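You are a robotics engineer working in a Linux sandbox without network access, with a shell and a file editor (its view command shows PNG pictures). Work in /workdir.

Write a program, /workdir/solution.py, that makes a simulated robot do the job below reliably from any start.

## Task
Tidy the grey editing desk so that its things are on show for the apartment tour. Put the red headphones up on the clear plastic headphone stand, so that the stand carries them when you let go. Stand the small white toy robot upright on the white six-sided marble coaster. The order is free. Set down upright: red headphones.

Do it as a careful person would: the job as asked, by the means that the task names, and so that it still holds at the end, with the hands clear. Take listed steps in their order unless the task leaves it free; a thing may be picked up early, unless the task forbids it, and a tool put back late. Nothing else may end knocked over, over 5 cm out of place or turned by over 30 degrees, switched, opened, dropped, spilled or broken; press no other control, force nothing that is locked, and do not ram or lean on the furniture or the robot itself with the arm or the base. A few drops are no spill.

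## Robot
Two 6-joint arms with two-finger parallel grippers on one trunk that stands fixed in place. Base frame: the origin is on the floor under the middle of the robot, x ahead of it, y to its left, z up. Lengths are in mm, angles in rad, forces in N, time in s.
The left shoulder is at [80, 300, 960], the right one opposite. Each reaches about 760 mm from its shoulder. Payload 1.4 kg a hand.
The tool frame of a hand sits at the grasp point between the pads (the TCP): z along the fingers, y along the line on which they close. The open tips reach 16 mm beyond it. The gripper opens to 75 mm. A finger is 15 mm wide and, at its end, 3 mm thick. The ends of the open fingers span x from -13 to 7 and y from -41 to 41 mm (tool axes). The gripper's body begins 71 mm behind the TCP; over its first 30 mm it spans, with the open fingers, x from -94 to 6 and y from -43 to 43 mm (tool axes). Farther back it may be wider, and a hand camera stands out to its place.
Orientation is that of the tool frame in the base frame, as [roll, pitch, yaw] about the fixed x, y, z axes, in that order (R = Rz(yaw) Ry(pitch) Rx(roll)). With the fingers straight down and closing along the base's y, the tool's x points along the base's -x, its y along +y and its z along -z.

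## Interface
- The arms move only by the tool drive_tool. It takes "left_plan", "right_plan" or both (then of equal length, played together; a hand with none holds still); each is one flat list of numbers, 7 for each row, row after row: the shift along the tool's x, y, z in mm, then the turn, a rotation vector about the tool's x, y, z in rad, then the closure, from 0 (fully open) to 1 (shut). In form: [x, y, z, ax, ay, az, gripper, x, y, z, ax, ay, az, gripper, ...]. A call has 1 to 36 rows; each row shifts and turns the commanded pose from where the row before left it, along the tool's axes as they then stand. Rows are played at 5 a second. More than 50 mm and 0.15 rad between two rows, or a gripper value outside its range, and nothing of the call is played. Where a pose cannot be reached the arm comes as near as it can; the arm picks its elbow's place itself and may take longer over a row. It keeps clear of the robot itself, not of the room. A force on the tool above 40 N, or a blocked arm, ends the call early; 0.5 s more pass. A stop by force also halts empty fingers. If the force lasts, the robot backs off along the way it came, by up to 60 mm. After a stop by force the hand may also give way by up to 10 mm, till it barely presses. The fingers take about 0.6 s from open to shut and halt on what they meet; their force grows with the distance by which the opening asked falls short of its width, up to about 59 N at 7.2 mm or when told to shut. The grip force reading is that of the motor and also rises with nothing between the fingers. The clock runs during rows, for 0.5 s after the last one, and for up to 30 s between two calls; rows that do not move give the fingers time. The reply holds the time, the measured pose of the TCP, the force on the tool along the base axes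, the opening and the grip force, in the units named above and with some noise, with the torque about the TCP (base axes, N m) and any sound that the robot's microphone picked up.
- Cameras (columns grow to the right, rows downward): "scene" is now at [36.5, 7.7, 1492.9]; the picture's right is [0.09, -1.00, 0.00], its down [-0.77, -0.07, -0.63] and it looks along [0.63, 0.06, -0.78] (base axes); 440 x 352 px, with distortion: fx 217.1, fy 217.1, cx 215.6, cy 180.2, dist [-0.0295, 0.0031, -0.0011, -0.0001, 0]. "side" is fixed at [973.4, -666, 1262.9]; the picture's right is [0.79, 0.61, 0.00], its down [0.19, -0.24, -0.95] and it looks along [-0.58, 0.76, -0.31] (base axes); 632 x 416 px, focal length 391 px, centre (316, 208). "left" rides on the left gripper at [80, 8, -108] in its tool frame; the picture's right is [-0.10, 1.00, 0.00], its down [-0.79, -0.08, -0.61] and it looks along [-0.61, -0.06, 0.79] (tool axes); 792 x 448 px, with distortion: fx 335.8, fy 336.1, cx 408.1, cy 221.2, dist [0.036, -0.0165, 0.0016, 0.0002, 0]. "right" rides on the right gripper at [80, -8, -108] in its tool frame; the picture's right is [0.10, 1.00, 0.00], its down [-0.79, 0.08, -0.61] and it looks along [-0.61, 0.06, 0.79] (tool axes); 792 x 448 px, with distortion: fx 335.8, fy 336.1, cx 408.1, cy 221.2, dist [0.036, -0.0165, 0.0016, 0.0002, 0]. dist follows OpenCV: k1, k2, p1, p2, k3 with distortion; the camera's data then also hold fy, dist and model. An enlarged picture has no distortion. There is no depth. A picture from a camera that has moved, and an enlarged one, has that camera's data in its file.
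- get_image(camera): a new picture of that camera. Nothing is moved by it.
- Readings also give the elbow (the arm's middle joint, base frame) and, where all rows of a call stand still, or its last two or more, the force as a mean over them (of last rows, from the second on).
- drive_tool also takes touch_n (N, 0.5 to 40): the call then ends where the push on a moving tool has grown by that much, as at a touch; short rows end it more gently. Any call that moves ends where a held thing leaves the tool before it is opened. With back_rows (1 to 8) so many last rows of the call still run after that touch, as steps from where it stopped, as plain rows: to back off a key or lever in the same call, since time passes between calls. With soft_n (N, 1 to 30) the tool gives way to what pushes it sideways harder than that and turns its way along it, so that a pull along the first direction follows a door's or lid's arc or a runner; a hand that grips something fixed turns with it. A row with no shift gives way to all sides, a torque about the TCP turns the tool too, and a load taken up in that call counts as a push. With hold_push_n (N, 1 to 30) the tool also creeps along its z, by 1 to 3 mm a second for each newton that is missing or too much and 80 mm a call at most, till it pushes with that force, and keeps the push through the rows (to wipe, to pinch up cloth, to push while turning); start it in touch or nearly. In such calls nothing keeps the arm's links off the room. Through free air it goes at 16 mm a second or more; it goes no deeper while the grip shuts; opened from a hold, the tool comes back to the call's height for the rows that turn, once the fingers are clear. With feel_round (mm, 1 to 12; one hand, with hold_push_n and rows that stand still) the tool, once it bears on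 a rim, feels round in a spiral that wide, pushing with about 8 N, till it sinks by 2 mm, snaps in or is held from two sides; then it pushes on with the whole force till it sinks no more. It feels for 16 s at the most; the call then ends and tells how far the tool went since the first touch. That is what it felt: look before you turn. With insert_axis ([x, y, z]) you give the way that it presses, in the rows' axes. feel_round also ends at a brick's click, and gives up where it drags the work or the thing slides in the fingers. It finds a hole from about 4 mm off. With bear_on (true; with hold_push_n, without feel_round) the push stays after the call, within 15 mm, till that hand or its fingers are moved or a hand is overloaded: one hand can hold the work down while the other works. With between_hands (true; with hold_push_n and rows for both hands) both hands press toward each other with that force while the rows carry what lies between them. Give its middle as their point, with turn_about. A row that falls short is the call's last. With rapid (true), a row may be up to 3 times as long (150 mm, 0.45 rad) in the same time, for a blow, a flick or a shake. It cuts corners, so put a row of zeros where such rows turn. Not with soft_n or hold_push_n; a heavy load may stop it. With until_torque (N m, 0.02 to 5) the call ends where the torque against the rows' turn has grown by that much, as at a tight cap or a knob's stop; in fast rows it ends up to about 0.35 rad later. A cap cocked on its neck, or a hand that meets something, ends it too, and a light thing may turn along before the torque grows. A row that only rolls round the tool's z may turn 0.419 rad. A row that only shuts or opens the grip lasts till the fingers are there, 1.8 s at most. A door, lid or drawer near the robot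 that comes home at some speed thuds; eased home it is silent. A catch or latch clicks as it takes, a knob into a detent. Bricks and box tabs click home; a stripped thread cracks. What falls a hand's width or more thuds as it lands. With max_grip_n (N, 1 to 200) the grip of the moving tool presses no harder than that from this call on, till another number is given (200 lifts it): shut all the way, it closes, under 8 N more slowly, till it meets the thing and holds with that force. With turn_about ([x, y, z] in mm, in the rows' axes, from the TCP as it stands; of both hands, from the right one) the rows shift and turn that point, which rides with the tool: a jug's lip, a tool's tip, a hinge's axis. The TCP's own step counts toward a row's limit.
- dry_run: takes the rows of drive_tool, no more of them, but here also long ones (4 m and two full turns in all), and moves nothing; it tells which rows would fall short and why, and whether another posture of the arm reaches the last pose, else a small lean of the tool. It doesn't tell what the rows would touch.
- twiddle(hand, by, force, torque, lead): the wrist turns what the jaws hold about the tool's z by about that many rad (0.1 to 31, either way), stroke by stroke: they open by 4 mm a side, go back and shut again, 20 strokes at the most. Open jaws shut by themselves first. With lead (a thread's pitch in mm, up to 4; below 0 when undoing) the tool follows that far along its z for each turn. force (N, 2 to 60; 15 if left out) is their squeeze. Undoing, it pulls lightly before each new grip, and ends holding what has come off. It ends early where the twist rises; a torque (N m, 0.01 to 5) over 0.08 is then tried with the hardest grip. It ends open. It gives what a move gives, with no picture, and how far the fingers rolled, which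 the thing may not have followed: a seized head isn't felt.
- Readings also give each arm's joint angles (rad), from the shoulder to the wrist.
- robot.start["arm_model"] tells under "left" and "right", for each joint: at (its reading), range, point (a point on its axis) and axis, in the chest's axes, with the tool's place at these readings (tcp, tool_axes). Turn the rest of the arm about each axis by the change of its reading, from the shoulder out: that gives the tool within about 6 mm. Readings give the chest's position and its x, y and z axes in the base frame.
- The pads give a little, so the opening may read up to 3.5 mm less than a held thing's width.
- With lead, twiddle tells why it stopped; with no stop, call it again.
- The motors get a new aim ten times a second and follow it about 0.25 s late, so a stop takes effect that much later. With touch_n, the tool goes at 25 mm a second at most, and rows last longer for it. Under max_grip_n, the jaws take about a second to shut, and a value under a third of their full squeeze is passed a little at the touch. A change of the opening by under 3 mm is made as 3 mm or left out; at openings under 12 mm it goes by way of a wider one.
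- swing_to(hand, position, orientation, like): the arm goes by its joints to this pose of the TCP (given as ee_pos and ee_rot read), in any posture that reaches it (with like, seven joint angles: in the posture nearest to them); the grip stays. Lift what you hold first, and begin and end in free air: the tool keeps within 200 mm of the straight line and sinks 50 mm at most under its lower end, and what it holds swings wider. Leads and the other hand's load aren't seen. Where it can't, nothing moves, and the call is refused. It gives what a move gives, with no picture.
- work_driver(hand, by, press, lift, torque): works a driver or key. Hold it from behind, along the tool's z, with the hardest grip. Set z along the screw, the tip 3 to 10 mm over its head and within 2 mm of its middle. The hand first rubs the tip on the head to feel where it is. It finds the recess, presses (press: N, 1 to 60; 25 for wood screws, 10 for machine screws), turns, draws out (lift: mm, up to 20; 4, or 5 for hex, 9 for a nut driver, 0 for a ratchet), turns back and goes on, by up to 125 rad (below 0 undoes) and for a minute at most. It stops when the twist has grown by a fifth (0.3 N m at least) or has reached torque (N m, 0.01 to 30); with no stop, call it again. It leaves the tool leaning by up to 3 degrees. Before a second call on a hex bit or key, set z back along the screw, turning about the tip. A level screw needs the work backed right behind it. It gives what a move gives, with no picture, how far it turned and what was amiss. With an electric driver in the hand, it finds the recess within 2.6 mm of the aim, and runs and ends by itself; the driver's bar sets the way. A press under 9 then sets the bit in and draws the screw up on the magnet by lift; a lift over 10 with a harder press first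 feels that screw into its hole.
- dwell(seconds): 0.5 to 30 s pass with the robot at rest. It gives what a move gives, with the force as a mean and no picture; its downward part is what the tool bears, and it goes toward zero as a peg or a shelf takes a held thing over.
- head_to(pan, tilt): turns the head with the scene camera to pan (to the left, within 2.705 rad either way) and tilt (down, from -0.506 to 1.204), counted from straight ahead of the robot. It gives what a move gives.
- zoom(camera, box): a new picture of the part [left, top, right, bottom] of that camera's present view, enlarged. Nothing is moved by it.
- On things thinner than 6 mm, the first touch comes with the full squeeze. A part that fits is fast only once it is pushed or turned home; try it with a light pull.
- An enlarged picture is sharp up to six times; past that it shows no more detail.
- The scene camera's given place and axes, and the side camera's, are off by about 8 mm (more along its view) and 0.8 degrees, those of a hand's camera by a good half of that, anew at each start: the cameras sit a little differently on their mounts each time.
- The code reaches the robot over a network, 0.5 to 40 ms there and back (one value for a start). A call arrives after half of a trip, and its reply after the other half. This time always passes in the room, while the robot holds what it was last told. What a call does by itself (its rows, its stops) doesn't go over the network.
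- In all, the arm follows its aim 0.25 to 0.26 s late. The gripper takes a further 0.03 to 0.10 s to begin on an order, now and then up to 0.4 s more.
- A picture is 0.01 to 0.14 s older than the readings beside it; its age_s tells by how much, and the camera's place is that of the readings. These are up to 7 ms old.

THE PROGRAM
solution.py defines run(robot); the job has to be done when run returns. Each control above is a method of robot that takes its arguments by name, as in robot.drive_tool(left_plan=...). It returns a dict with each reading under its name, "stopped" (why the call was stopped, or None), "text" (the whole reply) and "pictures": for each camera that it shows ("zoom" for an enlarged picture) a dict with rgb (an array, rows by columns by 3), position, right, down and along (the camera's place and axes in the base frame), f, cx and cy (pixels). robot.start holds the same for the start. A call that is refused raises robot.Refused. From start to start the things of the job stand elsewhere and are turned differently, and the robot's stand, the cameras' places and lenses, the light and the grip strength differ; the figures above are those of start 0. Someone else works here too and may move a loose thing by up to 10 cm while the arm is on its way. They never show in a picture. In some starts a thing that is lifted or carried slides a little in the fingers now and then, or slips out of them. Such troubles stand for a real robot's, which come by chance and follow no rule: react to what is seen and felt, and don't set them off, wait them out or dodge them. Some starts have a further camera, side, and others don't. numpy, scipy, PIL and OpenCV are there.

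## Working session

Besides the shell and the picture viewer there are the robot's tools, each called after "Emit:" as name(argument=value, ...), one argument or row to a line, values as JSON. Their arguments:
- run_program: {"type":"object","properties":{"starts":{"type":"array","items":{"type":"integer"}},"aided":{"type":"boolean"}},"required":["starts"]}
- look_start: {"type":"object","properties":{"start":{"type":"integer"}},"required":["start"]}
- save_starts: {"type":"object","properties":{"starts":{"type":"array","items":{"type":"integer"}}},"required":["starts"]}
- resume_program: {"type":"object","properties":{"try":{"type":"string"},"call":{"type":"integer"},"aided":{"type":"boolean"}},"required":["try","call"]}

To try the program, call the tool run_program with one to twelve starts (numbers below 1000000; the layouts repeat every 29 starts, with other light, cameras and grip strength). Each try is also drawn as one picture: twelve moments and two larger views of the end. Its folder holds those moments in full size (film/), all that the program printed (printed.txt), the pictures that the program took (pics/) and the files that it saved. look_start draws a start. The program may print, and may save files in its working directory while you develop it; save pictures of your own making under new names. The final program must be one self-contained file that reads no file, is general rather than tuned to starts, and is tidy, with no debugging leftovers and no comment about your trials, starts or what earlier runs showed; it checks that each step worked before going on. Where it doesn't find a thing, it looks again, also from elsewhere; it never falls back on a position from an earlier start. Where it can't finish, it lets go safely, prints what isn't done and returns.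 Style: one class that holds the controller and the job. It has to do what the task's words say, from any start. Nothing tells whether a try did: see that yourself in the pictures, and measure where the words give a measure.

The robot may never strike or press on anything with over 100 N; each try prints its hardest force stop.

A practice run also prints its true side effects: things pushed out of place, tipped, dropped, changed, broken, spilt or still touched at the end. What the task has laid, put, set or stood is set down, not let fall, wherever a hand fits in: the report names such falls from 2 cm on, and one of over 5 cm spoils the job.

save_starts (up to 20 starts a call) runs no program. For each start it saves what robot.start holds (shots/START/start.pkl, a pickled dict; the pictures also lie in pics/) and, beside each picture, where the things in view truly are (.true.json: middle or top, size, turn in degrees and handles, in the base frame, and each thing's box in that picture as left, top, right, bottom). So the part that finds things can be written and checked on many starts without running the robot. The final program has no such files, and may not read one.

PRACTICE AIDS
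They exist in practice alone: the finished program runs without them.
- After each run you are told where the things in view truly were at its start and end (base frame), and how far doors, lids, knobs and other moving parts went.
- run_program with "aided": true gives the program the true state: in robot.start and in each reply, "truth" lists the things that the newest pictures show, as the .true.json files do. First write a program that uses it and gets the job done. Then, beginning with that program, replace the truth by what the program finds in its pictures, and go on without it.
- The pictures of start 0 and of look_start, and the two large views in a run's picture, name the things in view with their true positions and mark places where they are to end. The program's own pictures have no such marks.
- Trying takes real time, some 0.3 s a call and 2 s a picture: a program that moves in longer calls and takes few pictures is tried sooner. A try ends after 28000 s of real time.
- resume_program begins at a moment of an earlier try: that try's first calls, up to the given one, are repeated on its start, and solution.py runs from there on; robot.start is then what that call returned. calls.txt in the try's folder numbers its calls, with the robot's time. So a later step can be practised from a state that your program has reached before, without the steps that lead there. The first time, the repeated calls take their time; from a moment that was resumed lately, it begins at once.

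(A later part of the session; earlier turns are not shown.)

```bash
cd /workdir; cat src/e_controller.py | sed -n 1,420p
```

```text
# ---------------------------------------------------------------- the job
BASES = {"headphones": "stand", "toy": "coaster"}
SQUEEZE = {"headphones": 200, "toy": 30}
RELEASE_GAP = {"headphones": 56, "toy": OPEN}
FACES = {"headphones": [pose()], "toy": [pose(), pose(axes=turn(Z, 180))]}    # turns that look much alike
HEAD_TURNS = [(-0.1, 0.85), (0.15, 0.8), (-0.3, 0.95)]
PARKS = {"left": pose((330, 330, 980), pointing(5, 60)), "right": pose((335, -295, 970), pointing(0, 60))}
LOOKOUTS = {"right": pose((560, -290, 1130), pointing(15, 80)), "left": pose((450, 130, 1060), pointing(-20, 75))}
HUNG = 25       # the middle of the hung headphones above that of the stand
STOOD = 53.5    # the middle of the standing toy above that of the coaster
LIFTS = 28, 55, 85    # the heights at which the band may pass over the stand's plate
CROWN, SLOT = 95 * Z, -95 * Z    # on the headphones: under the band's top, and between the cups
FIRM, LOOSE, IN_HAND = (20, 20, 2, 1.5, 1.5, 10), (15, 15, 10, 8, 8, 10), (6, 6, 6, 4, 4, 4)
FAINT, SEEN, PLAIN = 0.4, 0.55, 0.7    # shares of its edges by which a thing is likely, seen, beyond doubt


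class DeskTidier:
    """Hangs the headphones on their stand and stands the toy on its coaster.

    All poses are in the frame of the head camera, levelled by the furniture. A step that does not
    work out raises RuntimeError; the job then gets its hands clear, looks again and starts anew."""

    def __init__(self, robot):
        self.robot, self.reading = robot, robot.start
        chest = pose(robot.start["chest position"], np.array(robot.start["chest axes"]).T)
        self.arms = {hand: as_arm(robot.start["arm_model"][hand], chest, side) for hand, side in SIDES.items()}
        self.aim = {hand: self.read(hand) for hand in SIDES}
        self.closure = dict.fromkeys(SIDES, 0.0)
        self.lean = {hand: pose() for hand in SIDES}
        self.bias = np.zeros(3)
        self.mounts = {camera: (pose(), 0.0) for camera in ("scene", *SIDES)}
        self.scene = self.room = None
        self.things = {}
        self.hand = self.held = self.grip = None
        self.meant, self.mishaps = pose(), []

    # ------------------------------------------------------------ readings

    def call(self, control, **arguments):
        try:
            reply = getattr(self.robot, control)(**arguments)
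        except self.robot.Refused as refusal:
            raise RuntimeError(f"{control} was refused: {refusal}") from refusal
        if "left_ee_pos" in reply:
            self.reading = reply
        return reply

    def read(self, hand):
        axes = Rotation.from_euler("xyz", self.reading[hand + "_ee_rot"]).as_matrix()
        return pose(self.reading[hand + "_ee_pos"], axes)

    def as_seen(self, hand, T):
        """A pose as the motors read it, put right by what the cameras have shown."""
        return shifted(T @ self.lean[hand], self.bias)

    def tool(self, hand):
        return self.as_seen(hand, self.read(hand))

    def as_read(self, hand, T):
        return shifted(T, -self.bias) @ inverse(self.lean[hand])

    def joints(self, hand):
        return np.array(self.reading[hand + "_joint angles"])[JOINTS]

    def gap(self, hand):
        return self.reading[hand + "_finger_gap"]

    def load(self):
        return self.tool(self.hand) @ self.grip

    def arm_parts(self, hand):
        return arm_shape(self.arms[hand], self.joints(hand), self.tool(hand), self.gap(hand))

    # ------------------------------------------------------------ moving

    def drive(self, hand, poses, relax=False, **options):
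        """Plays a row for each pose. The command keeps the lead over the soft arm that it has now;
        with relax, that lead fades out."""
        aims, lead = [self.aim[hand]], difference(self.aim[hand], self.read(hand))
        for k, T in enumerate(poses):
            aim = moved(self.as_read(hand, T), lead * (max(0, 0.75 - k / 4) if relax else 1))
            aims += path_through([aims[-1], within_reach(self.arms[hand], aim)], spacing=38)[1:]
        steps = [difference(inverse(A) @ B, pose()) for A, B in zip(aims, aims[1:])]
        for first in range(0, len(steps), 36):
            rows = [float(v) for step in steps[first:first + 36] for v in (*step, self.closure[hand])]
            reply = self.call("drive_tool", **{hand + "_plan": rows}, **options)
            short = re.search(r"out of reach.*?row (\d+)", reply["text"])
            played = int(short[1]) if short else len(rows) // 7
            self.aim[hand] = self.read(hand) if reply["stopped"] else aims[first + played]
            if self.held and (self.gap(self.hand) < 4 or "left the tool" in reply["text"]):
                name, self.held = self.held, None
                raise RuntimeError(f"the {name} slipped out of the fingers")
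            if reply["stopped"] or played < len(rows) // 7:
                raise RuntimeError(f"the {hand} arm was stopped: {reply['stopped'] or 'out of reach'}")

    def pivot(self):
        return pose(self.grip[:3, 3]) if self.held else pose()

    def glide(self, hand, goal, speed=15, relax=False):
        self.drive(hand, paced(path_through([self.tool(hand), goal], self.pivot()), speed), relax)

    def settle(self, hand, goal, tolerance, speed=15):
        """Goes straight to a pose and makes up for sag and friction. Gives the distance left."""
        for _ in range(4):
            self.glide(hand, goal, speed)
            left = np.linalg.norm(((self.tool(hand) - goal) @ self.pivot())[:3, 3])
            if left < tolerance:
                break
        return left

    def set_fingers(self, hand, closure, **options):
        self.closure[hand] = closure
        self.drive(hand, [self.tool(hand)] * 4, **options)

    def placed(self, *without):
        return [(SHAPES[name], T) for name, T in self.things.items() if name not in without]

    def obstacles(self, hand, without=None):
        other = [part(p, "plain") for p, in self.arm_parts(next(h for h in SIDES if h != hand))]
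        fixed = [(FURNITURE + FARTHER_FURNITURE, self.room), (TRUNK, pose(self.bias)), (other, pose())]
        return as_obstacles(self.placed(without) + fixed)

    def room_at(self, hand, T, obstacles):
        """How far the arm and its load keep from the obstacles; minus infinity if out of reach."""
        q = solve(self.arms[hand], self.as_read(hand, T), 0.02)
        if q is None:
            return -np.inf
        balls = arm_balls(self.arms[hand], q, T, self.gap(hand))
        if self.held:
            balls = np.r_[balls, surface_balls(self.held, T @ self.grip)]
        return clearance(balls, obstacles)

    def detours(self, hand, start, goal):
        """Lists of poses from start to goal, the short ones that keep a load low over the desk first."""
        arm, chance, found = self.arms[hand], np.random.default_rng(0), []
        first, last = self.joints(hand), solve(arm, self.as_read(hand, goal), 0)
        for k in range(400):
            size, vias = 10 + k / 3, []
            for share in ((0.5,), (0.3, 0.7))[k % 2]:
                T = between(start, goal, share, self.pivot())
                if k % 4 > 1 and last is not None:
                    T = self.as_seen(hand, forward(arm, first + share * (last - first))[0])
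                vias.append(moved(T, chance.normal(0, 1, 6) * size / (1, 1, 1, 350, 350, 350)))
            _, depth, height = apply(inverse(self.room), [(T @ self.pivot())[:3, 3] for T in vias]).T
            risk = height.max() / 2 + 2 * max(0, DESK_FRONT + 90 - depth.min())
            found.append((milestones([start, *vias, goal])[-1] + bool(self.held) * risk, [start, *vias, goal]))
        return [poses for _, poses in cheapest_first(found)]

    def route(self, hand, goal):
        """A free path to a pose. It may begin and end near things, as long as it draws away."""
        start, obstacles = self.tool(hand), self.obstacles(hand)
        first, last = (self.room_at(hand, T, obstacles) - 3 for T in (start, goal))

        def is_free(poses, margin):
            if any(self.room_at(hand, T, obstacles) < min(margin, first, last) for T in poses[1:-1]):
                return False
            path = path_through(poses, self.pivot())
            along = milestones(path)
            needed = np.minimum(max(first, -10) + 0.2 * along, last + 0.2 * (along[-1] - along))
            return all(self.room_at(hand, path[k], obstacles) > min(margin, needed[k])
                       for k in sorted(range(1, len(path)), key=lambda k: k % 4))

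        if last > -3 and is_free([start, goal], 25):
            return path_through([start, goal], self.pivot())
        for margin, poses in itertools.product((25, 12), self.detours(hand, start, goal) if last > -3 else ()):
            if is_free(poses, margin):
                return path_through(poses, self.pivot())
        raise RuntimeError(f"the {hand} arm finds no free way")

    def travel(self, hand, goal):
        self.drive(hand, paced(self.route(hand, goal), 32), relax=True)
        if apart(self.tool(hand), goal) > 45:
            self.aim[hand] = self.read(hand)
            raise RuntimeError(f"the {hand} arm did not arrive")

    # ------------------------------------------------------------ looking

    def scene_view(self, points=None):
        """A view from the head without the arms, enlarged round these points if any are given."""
        if points is None:
            picture = self.call("get_image", camera="scene")["pictures"]["scene"]
        else:
            pixels, size = project(self.scene, pose(), points), np.array(self.scene["open"].shape[::-1])
            half = np.clip(np.ptp(pixels, axis=0) / 2 + 8, size / 12, size / 2)
            middle = np.clip((pixels.min(0) + pixels.max(0)) / 2, half, size - half)
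            box = [int(v) for v in (*(middle - half), *(middle + half))]
            picture = self.call("zoom", camera="scene", box=box)["pictures"]["zoom"]
        view = as_view(picture)
        view["camera"] = view["camera"] @ self.mounts["scene"][0]
        for hand in SIDES:
            view = covered(view, self.arm_parts(hand), pose(), view["f"] / 80)
        return view

    def close_view(self, *placed):
        return self.scene_view(np.concatenate([apply(T, p[0]) for name, T in placed for p in SHAPES[name]]))

    def hand_view(self, hand):
        """A view from a hand. The open fingers in it show how the camera sits on its mount."""
        view = as_view(self.call("get_image", camera=hand)["pictures"][hand])
        given = inverse(self.read(hand)) @ view["camera"]
        if self.gap(hand) > OPEN - 5:
            upper = dict(view, camera=given, open=view["open"] * (np.arange(len(view["open"])) < 320)[:, None])
            guesses = [(pose(z * Z), lattice(X, Y, 12, 1.5)) for z in (-6, -2, 2, 6)]
            fingers, score = search(fingers_shape(self.gap(hand)), upper, guesses, (4, 4, 4, 0.5, 0.5, 0.5), 3)
            if score > max(0.5, self.mounts[hand][1]):
                self.mounts[hand] = inverse(given) @ inverse(fingers) @ given, score
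        view["camera"] = self.tool(hand) @ given @ self.mounts[hand][0]
        return covered(view, gripper_shape(self.gap(hand)), self.tool(hand), 5)

    def find_room(self):
        """Finds the desk and the monitor on it, and levels the head camera by them."""
        guesses = [(pose(axes=turn(Z, a)), lattice(X, Y, 180, 8)) for a in np.arange(-63, -26, 1.5)]
        for pan, nod in HEAD_TURNS:
            self.call("head_to", pan=pan, tilt=nod)
            view = self.scene_view()
            found, score = search(FURNITURE, view, guesses, (30, 30, 12, 1, 1, 3), 1, 4, 500)
            if score > 0.5:
                self.room = pose((*found[:2, 3], 0), turn(Z, heading(found[:3, 0])))
                self.scene = dict(view, camera=self.room @ inverse(found) @ view["camera"])
                self.mounts["scene"] = inverse(view["camera"]) @ self.scene["camera"], score
                return
        raise RuntimeError("the desk can't be made out")

    def grounded(self, name, points):
        """These points, put down on what lies under them."""
        x, y, _ = apply(inverse(self.room), points).T
        level = np.where((y > RISER_FRONT) & (x < RISER_END), RISER, DESK)
        level[np.hypot(x - FOOT_MIDDLE[0], y - FOOT_MIDDLE[1]) < FOOT_RADIUS] = FOOT
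        if name == "toy" and "coaster" in self.things:
            level[np.linalg.norm(points[:, :2] - self.things["coaster"][:2, 3], axis=1) < 52] = DESK + 11
        return np.c_[points[:, :2], level]

    def rested(self, name, T):
        """The resting pose that is close to this pose, or None."""
        for axes, height, _ in RESTS[name]:
            up, place = T[:3, :3] @ axes[2], self.grounded(name, T[None, :3, 3])[0] + height * Z
            if up[2] > math.cos(math.radians(9)) and abs(place[2] - T[2, 3]) < 22:
                return pose(place, Rotation.from_rotvec(np.cross(up, Z)).as_matrix() @ T[:3, :3])
        return None

    def without_others(self, view, name, near=None):
        """The view with the other things left out; if a place is given, only those in front of it."""
        placed = {**self.things, **({self.held: self.load()} if self.held else {})}
        eye = view["camera"][:3, 3]
        for other in set(BASES) & set(placed) - {name}:
            if near is None or np.linalg.norm(placed[other][:3, 3] - eye) < np.linalg.norm(near - eye) + 60:
                view = covered(view, SHAPES[other], placed[other], view["f"] / 250)
        return view

    def seek(self, name, view, patches):
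        """Looks for a thing over some patches of spots, first in the likeliest ways to lie."""
        def guesses(rests):
            return [(pose(height * Z, turn(Z, yaw) @ axes), spots)
                    for axes, height, yaws in rests for yaw in yaws for spots in patches]

        rests = RESTS[name]
        rounds = [(guesses(rests[:1]), FIRM), (guesses(rests[1:]), FIRM)]
        if name == "headphones" and "stand" in self.things:
            hook = self.things["stand"][:3, 3] + HUNG * Z
            rounds.append(([(pose(hook, turn(Z, heading(hook) + yaw)), lattice(X, Y, 24, 4))
                            for yaw in range(0, 181, 6)], LOOSE))
        if name in LEANS:
            rounds.append((guesses(rests[:1] + LEANS[name]), LOOSE))
        best = None, 0.0
        for tried, spread in rounds:
            T, score = search(SHAPES[name], view, tried, spread, count=70)
            if score > best[1] + 0.04 * (spread is LOOSE):
                best = T, score
            if best[1] > PLAIN:
                break
        return best

    def confirm(self, name, near, view=None):
        """Looks closely for a thing near a pose, and notes where it is if it's there."""
        view = self.without_others(view or self.close_view((name, near)), name, near[:3, 3])
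        rested = self.rested(name, near)
        T, score = fit(SHAPES[name], *((near, view, LOOSE) if rested is None else (rested, view, FIRM)))
        if score < PLAIN or name == "toy":
            other = self.seek(name, view, [self.grounded(name, near[:3, 3] + lattice(X, Y, 24, 3))])
            if other[1] > score + 0.02:
                T, score = other
        if score > SEEN:
            self.things[name] = T
        return score > SEEN

    def outlooks(self):
        """Views of the desk: all of it, its parts, and then from the hands."""
        for xs in ((100, DESK_END), (-60, 300), (200, 550), (450, DESK_END)):
            yield self.scene_view(apply(self.room, span(xs, (DESK_FRONT, 640), (DESK, RISER + 60))))
        for hand in () if self.held else LOOKOUTS:
            with contextlib.suppress(RuntimeError):
                self.travel(hand, self.as_seen(hand, LOOKOUTS[hand]))
                view = self.hand_view(hand)
                self.clear_hands()
                yield view

    def locate(self, name):
        """Finds a thing where it was last seen, or else anywhere on the desk."""
        if name in self.things and self.confirm(name, self.things[name]):
            return
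        self.things.pop(name, None)
        grid = np.mgrid[-60:DESK_END:5, DESK_FRONT:700:5, 0:1].reshape(3, -1).T
        spots = self.grounded(name, apply(self.room, grid))
        for view in self.outlooks():
            shown = spots[in_sight(view, project(view, pose(), spots + 30 * Z))]
            T, score = self.seek(name, self.without_others(view, name), np.array_split(shown, 3))
            if score > FAINT and self.confirm(name, T):
                return
            if score > PLAIN:
                self.things[name] = T
                return
        raise RuntimeError(f"the {name} can't be found")

    def sight(self, hand, name, doubt, trust):
        """Sees a thing from a hand, up to doubt (mm) from its known place. What it is off by goes to
        put the hand's pose right if it is less than trust. Tells whether that was so."""
        view, known = self.hand_view(hand), self.things[name]
        heights = (-15, -7, 0, 7, 15) if doubt > 20 else (-5, 0, 5)
        guesses = [(shifted(turned(known @ face, Z, yaw, known[:3, 3]), z * Z), lattice(X, Y, doubt, 3))
                   for face in FACES[name] for yaw in (-14, -7, 0, 7, 14) for z in heights]
        T, score = search(SHAPES[name], view, guesses, (15, 15, 15, 4, 4, 6), 3, 10)
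        if score < FAINT or abs(T[2, 3] - known[2, 3]) > 28:
            raise RuntimeError(f"the {name} is not where it was seen")
        in_hand, rested = inverse(self.tool(hand)) @ T, self.rested(name, T)
        stayed = np.linalg.norm((T - known)[:2, 3]) < trust
        if rested is not None:
            lean = self.lean[hand] @ pose(axes=(in_hand @ inverse(rested) @ self.tool(hand))[:3, :3].T)
            is_steady = rested[2, :3] @ RESTS[name][0][0][2] > 0.99
            if is_steady and Rotation.from_matrix(lean[:3, :3]).magnitude() < 0.12:
                self.lean[hand] = lean
            off = (*known[:2, 3], rested[2, 3]) - (self.tool(hand) @ in_hand)[:3, 3]
            self.bias += off * (stayed, stayed, 1)
        self.things[name] = self.tool(hand) @ in_hand
        return stayed

    def check_grip(self, view):
        """Measures how the held thing sits in the fingers: it may have slid, swung or twisted in them."""
        tool, load = self.tool(self.hand), self.load()
        x, y, z, middle = tool[:3].T
        if self.held == "toy":
            view, factor, shifts = self.hand_view(self.hand), 4, lattice(x, z, 26, 2)
        else:
            factor, shifts = 2, lattice(*view["camera"][:3, :2].T, 32, 4)
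        swung = [turned(load, y, angle, middle) for angle in range(-48, 49, 6)]
        twisted = (turned(T, axis, angle, middle)
                   for T in swung[2:-2:2] for axis in (x, z) for angle in (-36, -24, -12, 12, 24, 36))
        best = fit(SHAPES[self.held], load, view, IN_HAND, 5)
        for poses in (swung, twisted):
            found = search(SHAPES[self.held], view, [(T, shifts) for T in poses], IN_HAND, factor)
            best = found if found[1] > best[1] + 0.04 else best
            if best[1] > SEEN:
                break
        if best[1] < FAINT:
            raise RuntimeError(f"the {self.held} can't be made out in the hand")
        self.grip = inverse(tool) @ best[0]

    def watch(self):
        """Looks again at the held thing and at its base. Gives how far either has shifted."""
        base = BASES[self.held]
        grip, stood = self.grip, self.things[base]
        view = self.close_view((base, stood), *[(self.held, self.load())] * (self.held == "headphones"))
        self.check_grip(view)
        if not self.confirm(base, stood, view):
            view = self.without_others(view, base, stood[:3, 3])
            edges = project(view, stood, outline(SHAPES[base], stood, view, 100)[0])
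            if in_sight(view, edges).mean() > 0.45:
                self.locate(base)
        return max(apart(grip, self.grip) / 2, np.linalg.norm((self.things[base] - stood)[:3, 3]))

    # ------------------------------------------------------------ planning

    def reaches(self, hand, T):
        return solve(self.arms[hand], self.as_read(hand, T), 0.07) is not None

    def effort(self, hand, poses, gaps, obstacles):
        """The cost of having the hand at these poses; infinite if one is out of reach or too tight."""
        if not all(self.reaches(hand, T) for T in poses):
            return np.inf
        arm, cost = self.arms[hand], 0
        for T, gap in zip(poses, gaps):
            q = solve(arm, self.as_read(hand, T), 0)
            balls = arm_balls(arm, q, T, gap)
            free = min(clearance(balls[:6], obstacles) + 6, clearance(balls[6:], obstacles))
            if free < 6:
                return np.inf
            cost = max(cost, strain(arm, self.as_read(hand, T), q) + 5 * max(0, 1 - free / 25) ** 2)
        return cost + 3 * sum(any(apart(T, mishap) < 30 for T in poses) for mishap in self.mishaps)

    def approach(self, hand, G):
        """The poses that lead to a grasp. The far ones lean toward the arm if it can't reach them."""
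        left = turn(Z, heading(G[:3, 3] - self.arms[hand]["points"][0]))[:, 1]
        poses = []
        for place, leans in (((30, 0, -130), (0, 10, 20, 30)), ((0, 0, -70), (0, 8, 16)), ((0, 0, -38), (0,))):
            tried = [turned(G @ pose(place), left, -lean, G[:3, 3]) for lean in leans]
            poses.append(next((T for T in tried if self.reaches(hand, T)), tried[0]))
        return poses + [G]

    def takings(self, T, ways, obstacles):
        """Those ways (cost, hand, grasp, opening) by which a thing at T can be taken, best first."""
        found = []
        for cost, hand, grasp, opening in ways:
            if self.reaches(hand, T @ grasp):
                poses = self.approach(hand, T @ grasp) + [shifted(T @ grasp, 30 * Z)]
                cost += self.effort(hand, poses, [OPEN] * 4 + [opening], obstacles[hand])
                found.append((cost, hand, grasp, opening))
        return cheapest_first(way for way in found if way[0] < np.inf)

    def hangings(self, hand):
        """Ends on the stand: the headphones go in facing the head camera, and then down. Close to
        something else they go in higher, and turn or shift away from it before they go down."""
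        hook = self.things["stand"][:3, 3] + HUNG * Z
        facing = heading(hook - self.scene["camera"][:3, 3]) + 90 - 15 * SIDES[hand]
        others = as_obstacles(self.placed("headphones", "stand") + [(FURNITURE[1:], self.room)])

        @functools.lru_cache(None)
        def stage(yaw, back, lift):
            T = pose(hook, turn(Z, facing + yaw)) @ pose((0, back, lift))
            return T, clearance(surface_balls("headphones", T), others)

        for yaw in range(-36, 37, 6):
```

```bash
cd /workdir; cat src/e_controller.py | sed -n 420,760p
```

```text
        for yaw in range(-36, 37, 6):
            for lift, twist, shift in itertools.product(LIFTS, (0, 12, -12, 24, -24, 36, -36), (0, 10, -10)):
                poses, rooms = zip(*(stage(yaw, back, lift) for back in (105, 50, 0)),
                                   *(stage(yaw + twist, shift, height) for height in (lift, 0)))
                cost = (yaw / 12) ** 2 + (lift - LIFTS[0]) / 30 + abs(twist) / 12 + abs(shift) / 3
                if min(rooms) > 4:
                    yield cost + 12 * max(0, 1 - min(rooms) / 20) ** 2, poses
                if min(rooms) > 20 and shift < 0:
                    break

    def standings(self, hand):
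        """Ends on the coaster; those off its middle or a little aslant are for a hand that barely reaches."""
        middle = self.things["coaster"][:3, 3]
        inward = turn(Z, heading(self.arms[hand]["points"][0] - middle))
        insets = [(0, 0, 0), (8, 0, 0), (16, 0, 0), (8, 14, 0), (8, -14, 0)] @ inward.T
        for yaw, tip in itertools.product(range(0, 360, 10), (0 * X, X, -X, Y, -Y)):
            axes = turn(Z, yaw) @ turn(tip, 5)
            for inset in insets:
                goal = pose(middle + STOOD * Z + inset, axes)
                yield np.linalg.norm(inset) / 10 + 5 * tip.any(), (shifted(goal, 40 * Z), goal)

    def ends(self, name, hand):
        """The ways to end on a thing's base, best first: each a cost and the thing's last poses."""
        return cheapest_first(self.hangings(hand) if name == "headphones" else self.standings(hand))

    def best_end(self, name, hand, grasp, opening, ends, obstacles):
        """The least cost and its poses among these ends for a thing that is held by this grasp."""
        best = np.inf, None
        for cost, poses in ends:
            if cost >= best[0]:
                break
            tools = [T @ grasp for T in (poses[-1], *poses[:-1])]
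            gaps = [RELEASE_GAP[name]] + [opening] * len(poses[1:]) + [RELEASE_GAP[name]]
            cost += self.effort(hand, tools + [tools[0] @ pose(-75 * Z)], gaps, obstacles)
            if cost < best[0] and name == "headphones":
                cost += 12 * self.hidden(name, hand, poses[len(poses) // 2], grasp) ** 2
            if cost < best[0] and clearance(surface_balls(name, poses[0]), obstacles) > 12:
                best = cost, poses
        return best

    def hidden(self, name, hand, T, grasp):
        """The share of a thing at T that the arm which holds it hides from the head camera."""
        q = solve(self.arms[hand], self.as_read(hand, T @ grasp), 0)
        balls = arm_balls(self.arms[hand], q, T @ grasp, 30)
        return hidden_share(self.scene["camera"][:3, 3], apply(T, SURFACES[name]), balls)

    def stopovers(self, name, near, rests):
        """The ways to end in one of these rests on a free part of the desk, best first."""
        others, found = as_obstacles(self.placed(name) + [(FURNITURE[1:], self.room)]), []
        for spot in apply(self.room, span(range(130, 700, 70), ((DESK_FRONT + RISER_FRONT) / 2,), (DESK,))):
            for (number, (axes, height, _)), yaw in itertools.product(enumerate(rests), range(0, 360, 30)):
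                stop = pose(spot + height * Z, turn(Z, yaw) @ axes)
                free = clearance(surface_balls(name, stop), others)
                if free > 15:
                    cost = np.linalg.norm(spot - near) / 100 + 3 * min(number, 2) + 100 / free
                    found.append((cost, (shifted(stop, 40 * Z), stop)))
        return cheapest_first(found)

    def finishing_ways(self, name, ways, ends, obstacles):
        """These ways to hold a thing, with the cost of bringing it onto its base added."""
        for cost, hand, grasp, opening in ways:
            cost += self.best_end(name, hand, grasp, opening, ends[hand], obstacles[hand])[0]
            if cost < np.inf:
                yield cost, hand, grasp, opening

    def plan(self, name):
        """The hand, grasp and opening to take a thing with, and a stopover if one grasp won't do."""
        T, obstacles = self.things[name], {hand: self.obstacles(hand, name) for hand in SIDES}
        ends = {hand: self.ends(name, hand) for hand in SIDES}
        square, rough = ([(cost, hand, grasp, opening) for cost, grasp, opening in grasps[name] for hand in SIDES]
                         for grasps in (GRASPS, ROUGH_GRASPS))
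        takings = self.takings(T, square, obstacles)
        plans = [(*way, None) for way in itertools.islice(self.finishing_ways(name, takings, ends, obstacles), 8)]
        if all(plan[0] > 12 for plan in plans):
            takings = takings[:8] + self.takings(T, rough, obstacles)[:8]
            finishers = takings and list(self.finishing_ways(name, square, ends, obstacles))
            for cost, end in self.stopovers(name, T[:3, 3], RESTS[name]) if finishers else ():
                first = self.takings(end[-1], takings, obstacles)
                if first:
                    second = self.takings(end[-1], finishers, obstacles)
                    plans.append((cost + first[0][0] + (second[0][0] if second else 100), *first[0][1:], end))
                if sum(plan[0] < 100 for plan in plans) > 20:
                    break
        if not plans:
            raise RuntimeError(f"no hand can take the {name} to the {BASES[name]}")
        return cheapest_first(plans)[0][1:]

    # ------------------------------------------------------------ handling

    def pick(self, name, hand, grasp, opening):
        """Closes in on a thing in stages, with a look before each, and grips it."""
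        self.hand, was = hand, self.things[name]
        self.meant = was @ grasp
        self.travel(hand, self.approach(hand, self.meant)[0])
        still, score = fit(SHAPES[name], was, self.close_view((name, was)), FIRM)
        unmoved = score > FAINT and np.linalg.norm((still - was)[:3, 3]) < 8
        for stage, doubt, trust, tolerance in ((1, 54, 54 if unmoved else 20, 8), (2, 15, 15, 4), (3, 12, 10, 2.5)):
            stayed = self.sight(hand, name, doubt, trust)
            self.meant = min((self.things[name] @ face @ grasp for face in FACES[name]),
                             key=lambda G: apart(G, self.meant))
            poses = self.approach(hand, self.meant)
            if not stayed and (stage == 3 or self.effort(hand, poses, [OPEN] * 4, self.obstacles(hand, name)) > 20):
                raise RuntimeError(f"the {name} has been moved")
            left = self.settle(hand, poses[stage], tolerance)
        if left > 7:
            raise RuntimeError(f"the hand does not get to the {name}")
        self.set_fingers(hand, 1.0, max_grip_n=SQUEEZE[name])
        if not 0.65 * opening < self.gap(hand) < opening + 10:
            raise RuntimeError(f"the fingers missed the {name}")
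        self.held, self.grip = name, inverse(self.tool(hand)) @ self.things.pop(name)

    def draw_clear(self):
        """Lifts the held thing off what it is on, or takes it back from the stand."""
        hand, load = self.hand, self.load()
        if self.held == "headphones" and tilt(load) < 45 and "stand" in self.things:
            hook = self.things["stand"][:3, 3] + HUNG * Z
            if np.linalg.norm((load[:3, 3] - hook)[:2]) < 70:
                self.settle(hand, shifted(self.tool(hand), (hook[2] + LIFTS[-1] - load[2, 3]) * Z), 8, 10)
                self.glide(hand, shifted(self.tool(hand), 100 * load[:3, 1] * (1, 1, 0)), 10)
        elif self.room_at(hand, self.tool(hand), self.obstacles(hand)) < 15:
            back = -10 * self.tool(hand)[:3, 2] * (1, 1, 0)
            self.settle(hand, shifted(self.tool(hand), 30 * Z + back), 10, 12)

    def come_down(self):
        """Brings what was taken from the riser straight out and then low over the desk, if there is room."""
        hand, load, obstacles = self.hand, self.load(), self.obstacles(self.hand)
        depth = apply(inverse(self.room), load[:3, 3])[1] - RISER_FRONT
        out = shifted(self.tool(hand), -(depth + 90) * self.room[:3, 1])
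        low = shifted(out, (DESK + 32 - surface_balls(self.held, load)[:, 2].min()) * Z)
        path = path_through([self.tool(hand), out, low], self.pivot())
        free = list(itertools.takewhile(lambda T: self.room_at(hand, T, obstacles) > 12, path[1:]))
        if depth > 0 and len(free) > 0.75 * len(path):
            self.drive(hand, paced([path[0], *free], 28))

    def carry(self, ends, look):
        """Takes the held thing to where the best of some ends begins, looking on the way. Gives that end."""
        hand = self.hand
        look()
        self.come_down()
        for _ in range(6):
            grasp = inverse(self.grip)
            _, end = self.best_end(self.held, hand, grasp, self.gap(hand), ends(), self.obstacles(hand))
            if end is None:
                raise RuntimeError(f"the {self.held} can't be put there as it is held")
            self.meant = end[-1] @ grasp
            path = self.route(hand, end[0] @ grasp)
            for leg in np.array_split(path[1:], len(path) // 10 + 1):
                self.drive(hand, paced([self.tool(hand), *leg], 28))
                if look() > 15:
                    break
            else:
                return end
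        raise RuntimeError(f"the {self.held} or the place for it keeps shifting")

    def lower(self, height):
        """Lowers the held thing till it is carried, which should be at about this height. Friction may
        also halt the arm, most of all at first, so a halt higher up has to last longer to count."""
        start, heights = self.tool(self.hand), [self.load()[2, 3]]
        for _ in range(int((heights[0] - height) / 6) + 14):
            off = (start - self.tool(self.hand))[:2, 3]
            self.glide(self.hand, shifted(self.tool(self.hand), (*off / 2, -6)), 9)
            heights.append(self.load()[2, 3])
            over = heights[-1] - height
            steps = 2 if over < 7 else 5 if heights[-1] < heights[0] - 5 else 8
            if len(heights) > steps and heights[-1 - steps] - heights[-1] < min(2 * steps, 8):
                if over < 20:
                    return
                break
            if over < -22:
                break
        raise RuntimeError(f"the {self.held} did not come to rest where it should")

    def let_go(self):
        hand, name = self.hand, self.held
        self.things[name], self.held = self.load(), None
        self.set_fingers(hand, 1 - RELEASE_GAP[name] / OPEN)
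        self.glide(hand, shifted(self.tool(hand) @ pose(-75 * Z), 15 * (name == "toy") * Z), relax=True)
        self.closure[hand] = 0.0

    def hang(self, end):
        """Slides the slot between the cups over the stand's post and lowers the band on its plate."""
        def drift():
            return self.things["stand"][:3, 3] + HUNG * Z - (*inside[:2, 3], goal[2, 3])

        *_, inside, above, goal = end
        stages = [inside @ pose(back * Y) for back in (70, 45, 25, 12, 3)]
        for stage in (above, shifted(goal, LIFTS[0] * Z)):
            if apart(stage, stages[-1]) > 5:
                stages.append(stage)
        for number, stage in enumerate(stages):
            for _ in range(7):
                self.glide(self.hand, shifted(stage, drift()) @ inverse(self.grip), 12)
                self.watch()
                if np.linalg.norm(drift()) > 20:
                    raise RuntimeError("the stand has moved")
                slot, crown = apply(inverse(shifted(stage, drift())) @ self.load(), [SLOT, CROWN])
                if abs(slot[0]) < (3 if 0 < number < 4 else 6) and (abs(crown - CROWN) < (8, 8, 13)).all():
                    break
            else:
                raise RuntimeError("the headphones don't line up with the stand")
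        self.lower(goal[2, 3] + drift()[2])
        self.watch()
        if not self.is_on_base("headphones", self.load()):
            raise RuntimeError("the band does not lie on the stand")

    def set_down(self, end, look):
        for _ in range(4):
            self.settle(self.hand, shifted(end[-1], 18 * Z) @ inverse(self.grip), 5, 12)
            if look() < 6:
                break
        if np.linalg.norm((self.load() - end[-1])[:2, 3]) > 20:
            raise RuntimeError(f"the {self.held} does not get to its place")
        self.lower(end[-1][2, 3])

    def deliver(self):
        """Puts the held thing on its base, and lets go once it is seen to be there."""
        name = self.held
        self.draw_clear()
        if BASES[name] not in self.things:
            self.locate(BASES[name])
        end = self.carry(lambda: self.ends(name, self.hand), self.watch)
        if name == "headphones":
            self.hang(end)
        else:
            self.set_down(end, self.watch)
            self.watch()
            if not self.is_on_base(name, self.load()):
                raise RuntimeError("the toy does not stand on the coaster")
        self.let_go()

    def put_aside(self, stop=None):
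        """Sets the held thing down on the desk: at this stopover if it can, else where it is free."""
        def ends():
            rests = RESTS[self.held] + LEANS.get(self.held, [])[:2]
            others = self.stopovers(self.held, self.load()[:3, 3], rests)
            return [(0, stop)] * bool(stop) + [(cost + 20, end) for cost, end in others]

        def look():
            grip = self.grip
            with contextlib.suppress(RuntimeError):
                self.check_grip(self.close_view((self.held, self.load())))
            return apart(grip, self.grip) / 2

        self.draw_clear()
        self.set_down(self.carry(ends, look), look)
        self.let_go()

    def clear_hands(self):
        """Backs the empty hands off whatever they are at and parks them, open, out of the view."""
        for hand in SIDES:
            park = self.as_seen(hand, PARKS[hand])
            if apart(self.tool(hand), park) < 45:
                continue
            if self.room is None:
                self.drive(hand, paced(path_through(
                    [self.tool(hand), shifted(self.tool(hand), 50 * Z), park], pose()), 30))
            else:
                if self.closure[hand] and self.gap(hand) > 12:
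                    self.set_fingers(hand, 0.0)
                back = shifted(self.tool(hand) @ pose(-60 * Z), 15 * Z)
                here, there = (self.room_at(hand, T, self.obstacles(hand)) for T in (self.tool(hand), back))
                if (self.closure[hand] or here < 12) and there > min(here, 12):
                    self.glide(hand, back, relax=True)
                self.closure[hand] = 0.0
                self.travel(hand, park)

    # ------------------------------------------------------------ the whole job

    def is_on_base(self, name, T):
        middle = self.things[BASES[name]][:3, 3]
        if name == "headphones":
            off = apply(T, CROWN) - (middle + HUNG * Z + CROWN)
            return tilt(T) < 20 and np.linalg.norm(off[:2]) < 22 and -15 < off[2] < 20
        off = T[:3, 3] - (middle + STOOD * Z)
        return tilt(T) < 12 and np.linalg.norm(off[:2]) < 27 and abs(off[2]) < 20

    def survey(self, name):
        """With the hands clear, finds a thing and its base, and what else may be in the way."""
        self.clear_hands()
        if self.room is None:
            self.find_room()
        for other in ("stand", "coaster", *BASES):
            try:
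                self.locate(other)
            except RuntimeError:
                if other in (name, BASES[name]):
                    raise

    def see_to(self, name, attempts):
        """Works on one thing till it is seen on its base with the hands clear. Tells if it is."""
        setbacks, picked_at = [], 0
        for attempt in range(attempts + 1):
            try:
                if self.held and (len(setbacks) > picked_at + 1 or self.held != name or attempt == attempts):
                    self.put_aside()
                if not self.held:
                    self.survey(name)
                    if self.is_on_base(name, self.things[name]):
                        return True
                    if attempt == attempts:
                        break
                    *way, stop = self.plan(name)
                    self.pick(name, *way)
                    picked_at = len(setbacks)
                    if stop:
                        self.put_aside(stop)
                        continue
                self.deliver()
            except RuntimeError as setback:
                print(f"Setback: {setback}.")
                setbacks.append(str(setback))
                self.mishaps.append(self.meant)
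                if setbacks[-3:] == setbacks[-1:] * 3:
                    break
        return False

    def give_up(self):
        """Sets down what is still held on whatever lies under it, and gets the hands clear."""
        with contextlib.suppress(RuntimeError):
            if self.held:
                load = self.load()
                lowest = surface_balls(self.held, load)[:, 2].min()
                self.lower(load[2, 3] - lowest + self.grounded(self.held, load[None, :3, 3])[0, 2])
        with contextlib.suppress(RuntimeError):
            if self.held:
                self.let_go()
            self.clear_hands()

    def work(self):
        for _ in range(3):
            done = {name: self.see_to(name, 6) for name in BASES}
            if all(done.values()) and all(n in self.things and self.is_on_base(n, self.things[n]) for n in BASES):
                break
        self.give_up()
        for name, base in BASES.items():
            print(f"{'Done' if done[name] else 'Not done'}: the {name} on the {base}.")


def run(robot):
    DeskTidier(robot).work()
```

```bash
cd /workdir; cat src/head.txt src/a_geometry.py src/b_shapes.py
```

```text
"""Hangs the red headphones on the clear stand and stands the toy robot on the marble coaster.

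Things are found by fitting the edges of simple shapes to the camera pictures. Grasps and routes are
planned with the arms' kinematics, and each step is checked by sight or feel before the next begins.
Lengths are in mm."""
import contextlib
import functools
import itertools
import math
import re

import cv2
import numpy as np
from scipy.spatial import ConvexHull
from scipy.spatial.transform import Rotation

X, Y, Z = np.eye(3)


# ---------------------------------------------------------------- poses

def turn(axis, degrees):
    return Rotation.from_rotvec(np.radians(degrees) * np.asarray(axis, float)).as_matrix()


def pose(place=(0, 0, 0), axes=np.eye(3)):
    T = np.eye(4)
    T[:3, :3], T[:3, 3] = axes, place
    return T


def inverse(T):
    return pose(-T[:3, :3].T @ T[:3, 3], T[:3, :3].T)


def apply(T, points):
    return np.asarray(points, float) @ T[:3, :3].T + T[:3, 3]


def shifted(T, by):
    return pose(T[:3, 3] + by, T[:3, :3])


def difference(A, B):
    """The shift (mm) and rotation vector (rad) that take pose B to pose A, in base axes."""
    return np.r_[A[:3, 3] - B[:3, 3], Rotation.from_matrix(A[:3, :3] @ B[:3, :3].T).as_rotvec()]


def moved(T, step):
    return pose(T[:3, 3] + step[:3], Rotation.from_rotvec(step[3:]).as_matrix() @ T[:3, :3])


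def turned(T, axis, degrees, about):
    R = turn(axis, degrees)
    return pose(about - R @ about, R) @ T


def apart(A, B):
    """How far apart two poses are in mm, with a turn counted at arm's length."""
    step = difference(A, B)
    return max(np.linalg.norm(step[:3]), 260 * np.linalg.norm(step[3:]))


def between(A, B, share, pivot=np.eye(4)):
    """The pose that share of the way from A to B, on which a pivot riding on them goes straight."""
    return moved(A @ pivot, share * difference(B @ pivot, A @ pivot)) @ inverse(pivot)


def path_through(poses, pivot=np.eye(4), spacing=18):
    path = [poses[0]]
    for A, B in zip(poses, poses[1:]):
        count = int(apart(A, B) / spacing) + 1
        path += [between(A, B, k / count, pivot) for k in range(1, count + 1)]
    return path


def milestones(path):
    return np.cumsum([0] + [apart(A, B) + 1e-6 for A, B in zip(path, path[1:])])


def paced(path, speed):
    """Poses along a path that ease in and out and are at most so many mm apart."""
    along = milestones(path)
    t = np.linspace(0, 1, int(1.35 * along[-1] / speed) + 2)[1:]
    marks = np.interp((t - 0.35 * np.sin(math.tau * t) / math.tau) * along[-1], along, range(len(path)))
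    return [between(path[k], path[k + 1], mark - k)
            for mark, k in zip(marks, np.minimum(marks.astype(int), len(path) - 2))]


def cheapest_first(entries):
    return sorted(entries, key=lambda entry: entry[0])


def heading(v):
    return np.degrees(np.arctan2(v[1], v[0]))


def tilt(T):
    return np.degrees(np.arccos(np.clip(T[2, 2], -1, 1)))


def pointing(azimuth, pitch):
    """Tool axes with the fingers pitched down by so many degrees and closing level."""
    return turn(Z, azimuth) @ turn(Y, 90 + pitch)


# ---------------------------------------------------------------- shapes
# A shape is a list of convex parts: (corners, face planes, look, group).

def part(points, look, group=None):
    points = np.asarray(points, float)
    planes = np.unique(ConvexHull(points).equations.round(3), axis=0)
    return points, planes, look, group or object()


def block(centre, size, rounding=0.0):
    """The corners of a box, with rounded edges if asked for."""
    signs = np.array([(i, j, k) for i in (-1, 1) for j in (-1, 1) for k in (-1, 1)])
    corner = np.asarray(size) / 2 - rounding
    if rounding:
        ways = np.array([(i, j, k) for i in (0, 1) for j in (0, 1) for k in (0, 1)][1:])
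        corner = corner + rounding * ways / np.linalg.norm(ways, axis=1)[:, None]
    return centre + (signs[:, None] * np.atleast_2d(corner)).reshape(-1, 3)


def ring(centre, a, b, count=16):
    """Points round an ellipse with the half axes a and b."""
    t = np.arange(count)[:, None] * 2 * np.pi / count
    return centre + np.cos(t) * a + np.sin(t) * b


def drum(start, end, a, b, count=16):
    return np.r_[ring(start, a, b, count), ring(end, a, b, count)]
def span(xs, ys, zs):
    return np.array([(x, y, z) for x in xs for y in ys for z in zs], float)


def mirrored(parts):
    return [part(points * (side, 1, 1), *rest) for side in (1, -1) for points, *rest in parts]


def headphones_shape():
    """Upright about their middle: x from cup to cup, z up to the top of the band."""
    band = np.array([(0, 100.6, 14.9), (29.9, 99.7, 15), (45.2, 95.6, 15), (63.4, 81.4, 14.9),
                     (79.2, 62.9, 14.9), (88.2, 41.1, 14.7), (91.7, 15.3, 15), (92.7, -3.7, 12.6),
                     (89.8, -31.9, 6.3)])
    spine = band[:, :1] * X + band[:, 1:2] * Z
    outward = np.cross(np.r_[[X], np.gradient(spine, axis=0)[1:]], Y)
    outward *= band[:, 2:] / np.linalg.norm(outward, axis=1)[:, None]
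    sections = [ring(c, a, 6.3 * Y, 12) for c, a in zip(spine, outward)]
    parts = [(np.r_[a, b], "band", "band") for a, b in zip(sections, sections[1:])]
    cup = pose((43.4, 0, -57), turn(Y, 17.9))
    for look, rings in (
            ("shell", [(0, 42.6, 51.9), (12, 42, 51.4), (19.7, 34.5, 43.6), (22.8, 30.4, 34.7)]),
            ("cushion", [(0, 42.6, 51.9), (-7.1, 43.9, 53.5), (-16.1, 40.3, 49.6)]),
            ("recess", [(-16.1, 24, 29.3), (-16.4, 24, 29.3)])):
        points = np.concatenate([ring(x * X, a * Y, b * Z, 20) for x, a, b in rings])
        parts.append((apply(cup, points), look))
    parts += [(block((87.1, y, -12.6), (7.3, 1, 31.1)), "bright") for y in (10.9, -10.9)]
    return mirrored(parts)


def toy_shape():
    """Upright about its middle, facing along -y."""
    return [part(block((0, 0, 27.4), (54.8, 41.9, 42.8), 12), "white"),
            part(block((0, 0, -9.6), (34.6, 26.6, 35.7), 5.9), "white"),
            part(block((0, -13.6, -9.4), (19.4, 0.3, 15.1)), "slate")] + mirrored([
                (block((11, -1.4, -38), (15.9, 31.3, 19.8), 2.6), "white"),
                (drum((11, -22.6, 29), (11, -22.9, 29), 6.3 * X, 6.3 * Z), "slate"),
                (drum((20, 0, 27.3), (30.2, 0, 27.3), 6.6 * Y, 6.6 * Z), "slate"),
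                (drum((14, 1.2, 6.7), (27.1, -4.3, -19.3), (0, 3.9, -0.8), (3.6, 0.4, 1.7), 12), "slate")])


def fingers_shape(gap):
    stations = [(16, -5.2, 6.2, 3.1), (-3.7, -21, 6, 6.1), (-19.1, -30.1, 6.5, 10.7),
                (-54.8, -53.6, 7.6, 24.3)]
    sections = [span((x0, x1), (gap / 2, gap / 2 + thick), (z,)) for z, x0, x1, thick in stations]
    return [part(np.r_[a, b] * (1, side, 1), "plain", side)
            for side in (1, -1) for a, b in zip(sections, sections[1:])]


def upright_slab(a, b, low, high, back):
    return [(*(np.add(end, k * np.array(back))), z) for end in (a, b) for k in (0, 1) for z in (low, high)]


SHAPES = {
    "headphones": headphones_shape(),
    "toy": toy_shape(),
    "stand": [part(block((0, 0, -118), (124, 80, 4.1)), "clear"),
              part(block((0, 0, 115.6), (59, 43.4, 5.8)), "clear"),
              part(block((0, 0, 0), (17.3, 9.3, 230)), "clear")],
    "coaster": [part(drum(5 * Z, 5.5 * Z, 58 * X, 58 * Y, 6), "bright")],
}
# How each thing can rest: its axes, its middle's height, and the turns (degrees) worth trying.
RESTS = {
    "headphones": [(turn(X, 101), 35, range(0, 360, 6))],
    "toy": [(np.eye(3), 48, range(0, 360, 15))]
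    + [(turn(X, a), 19, range(0, 360, 10)) for a in (-86, 86)]
    + [(turn(X, 90) @ turn(Z, a), 28, range(0, 360, 12)) for a in (60, 90, 120, -60, -90, -120)],
    "stand": [(np.eye(3), 120, range(0, 180, 10))],
    "coaster": [(np.eye(3), 5.5, range(0, 60, 10))],
}
LEANS = {"headphones": [(turn(X, a), height, range(0, 360, 10))
                        for a, height in ((85, 47), (65, 69), (45, 88), (20, 108))]}
# The furniture in its own frame: x along the desk, y toward its back, z up from the floor.
DESK, RISER, FOOT = 760, 860, 869
DESK_FRONT, DESK_END, RISER_FRONT, RISER_END = 183, 745, 480, 652
FOOT_MIDDLE, FOOT_RADIUS = (388, 664), 94
PILLAR = 755, -285
FURNITURE = [
    part(span((-720, 754), (DESK_FRONT, 760), (735, DESK)), "plain"),
    part(span((-640, RISER_END), (RISER_FRONT, 753), (850, RISER)), "plain", "riser"),
    part(span((315, RISER_END), (RISER_FRONT, 753), (DESK, 850)), "plain", "riser"),
    part(upright_slab((124, 737), (628.5, 538), 928, 1249.5, (2.4, 6.3)), "black"),
    part(drum((*FOOT_MIDDLE, RISER), (*FOOT_MIDDLE, FOOT - 1), FOOT_RADIUS * X, FOOT_RADIUS * Y, 24), "black"),
    part(span((810, 1121), (222, 591), (758, 778)), "plain"),
]
FARTHER_FURNITURE = [
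    part(upright_slab((-400, 545), (105, 735), 922, 1250, (-7, 20)), "black"),
    part(drum((*FOOT_MIDDLE, RISER), (*FOOT_MIDDLE, 1020), 30 * X, 30 * Y, 8), "black"),
    part(span((530, 630), (595, 670), (RISER, 876)), "black"),
    part(drum((*PILLAR, 0), (*PILLAR, 2000), 296 * X, 296 * Y, 32), "white"),
]
```

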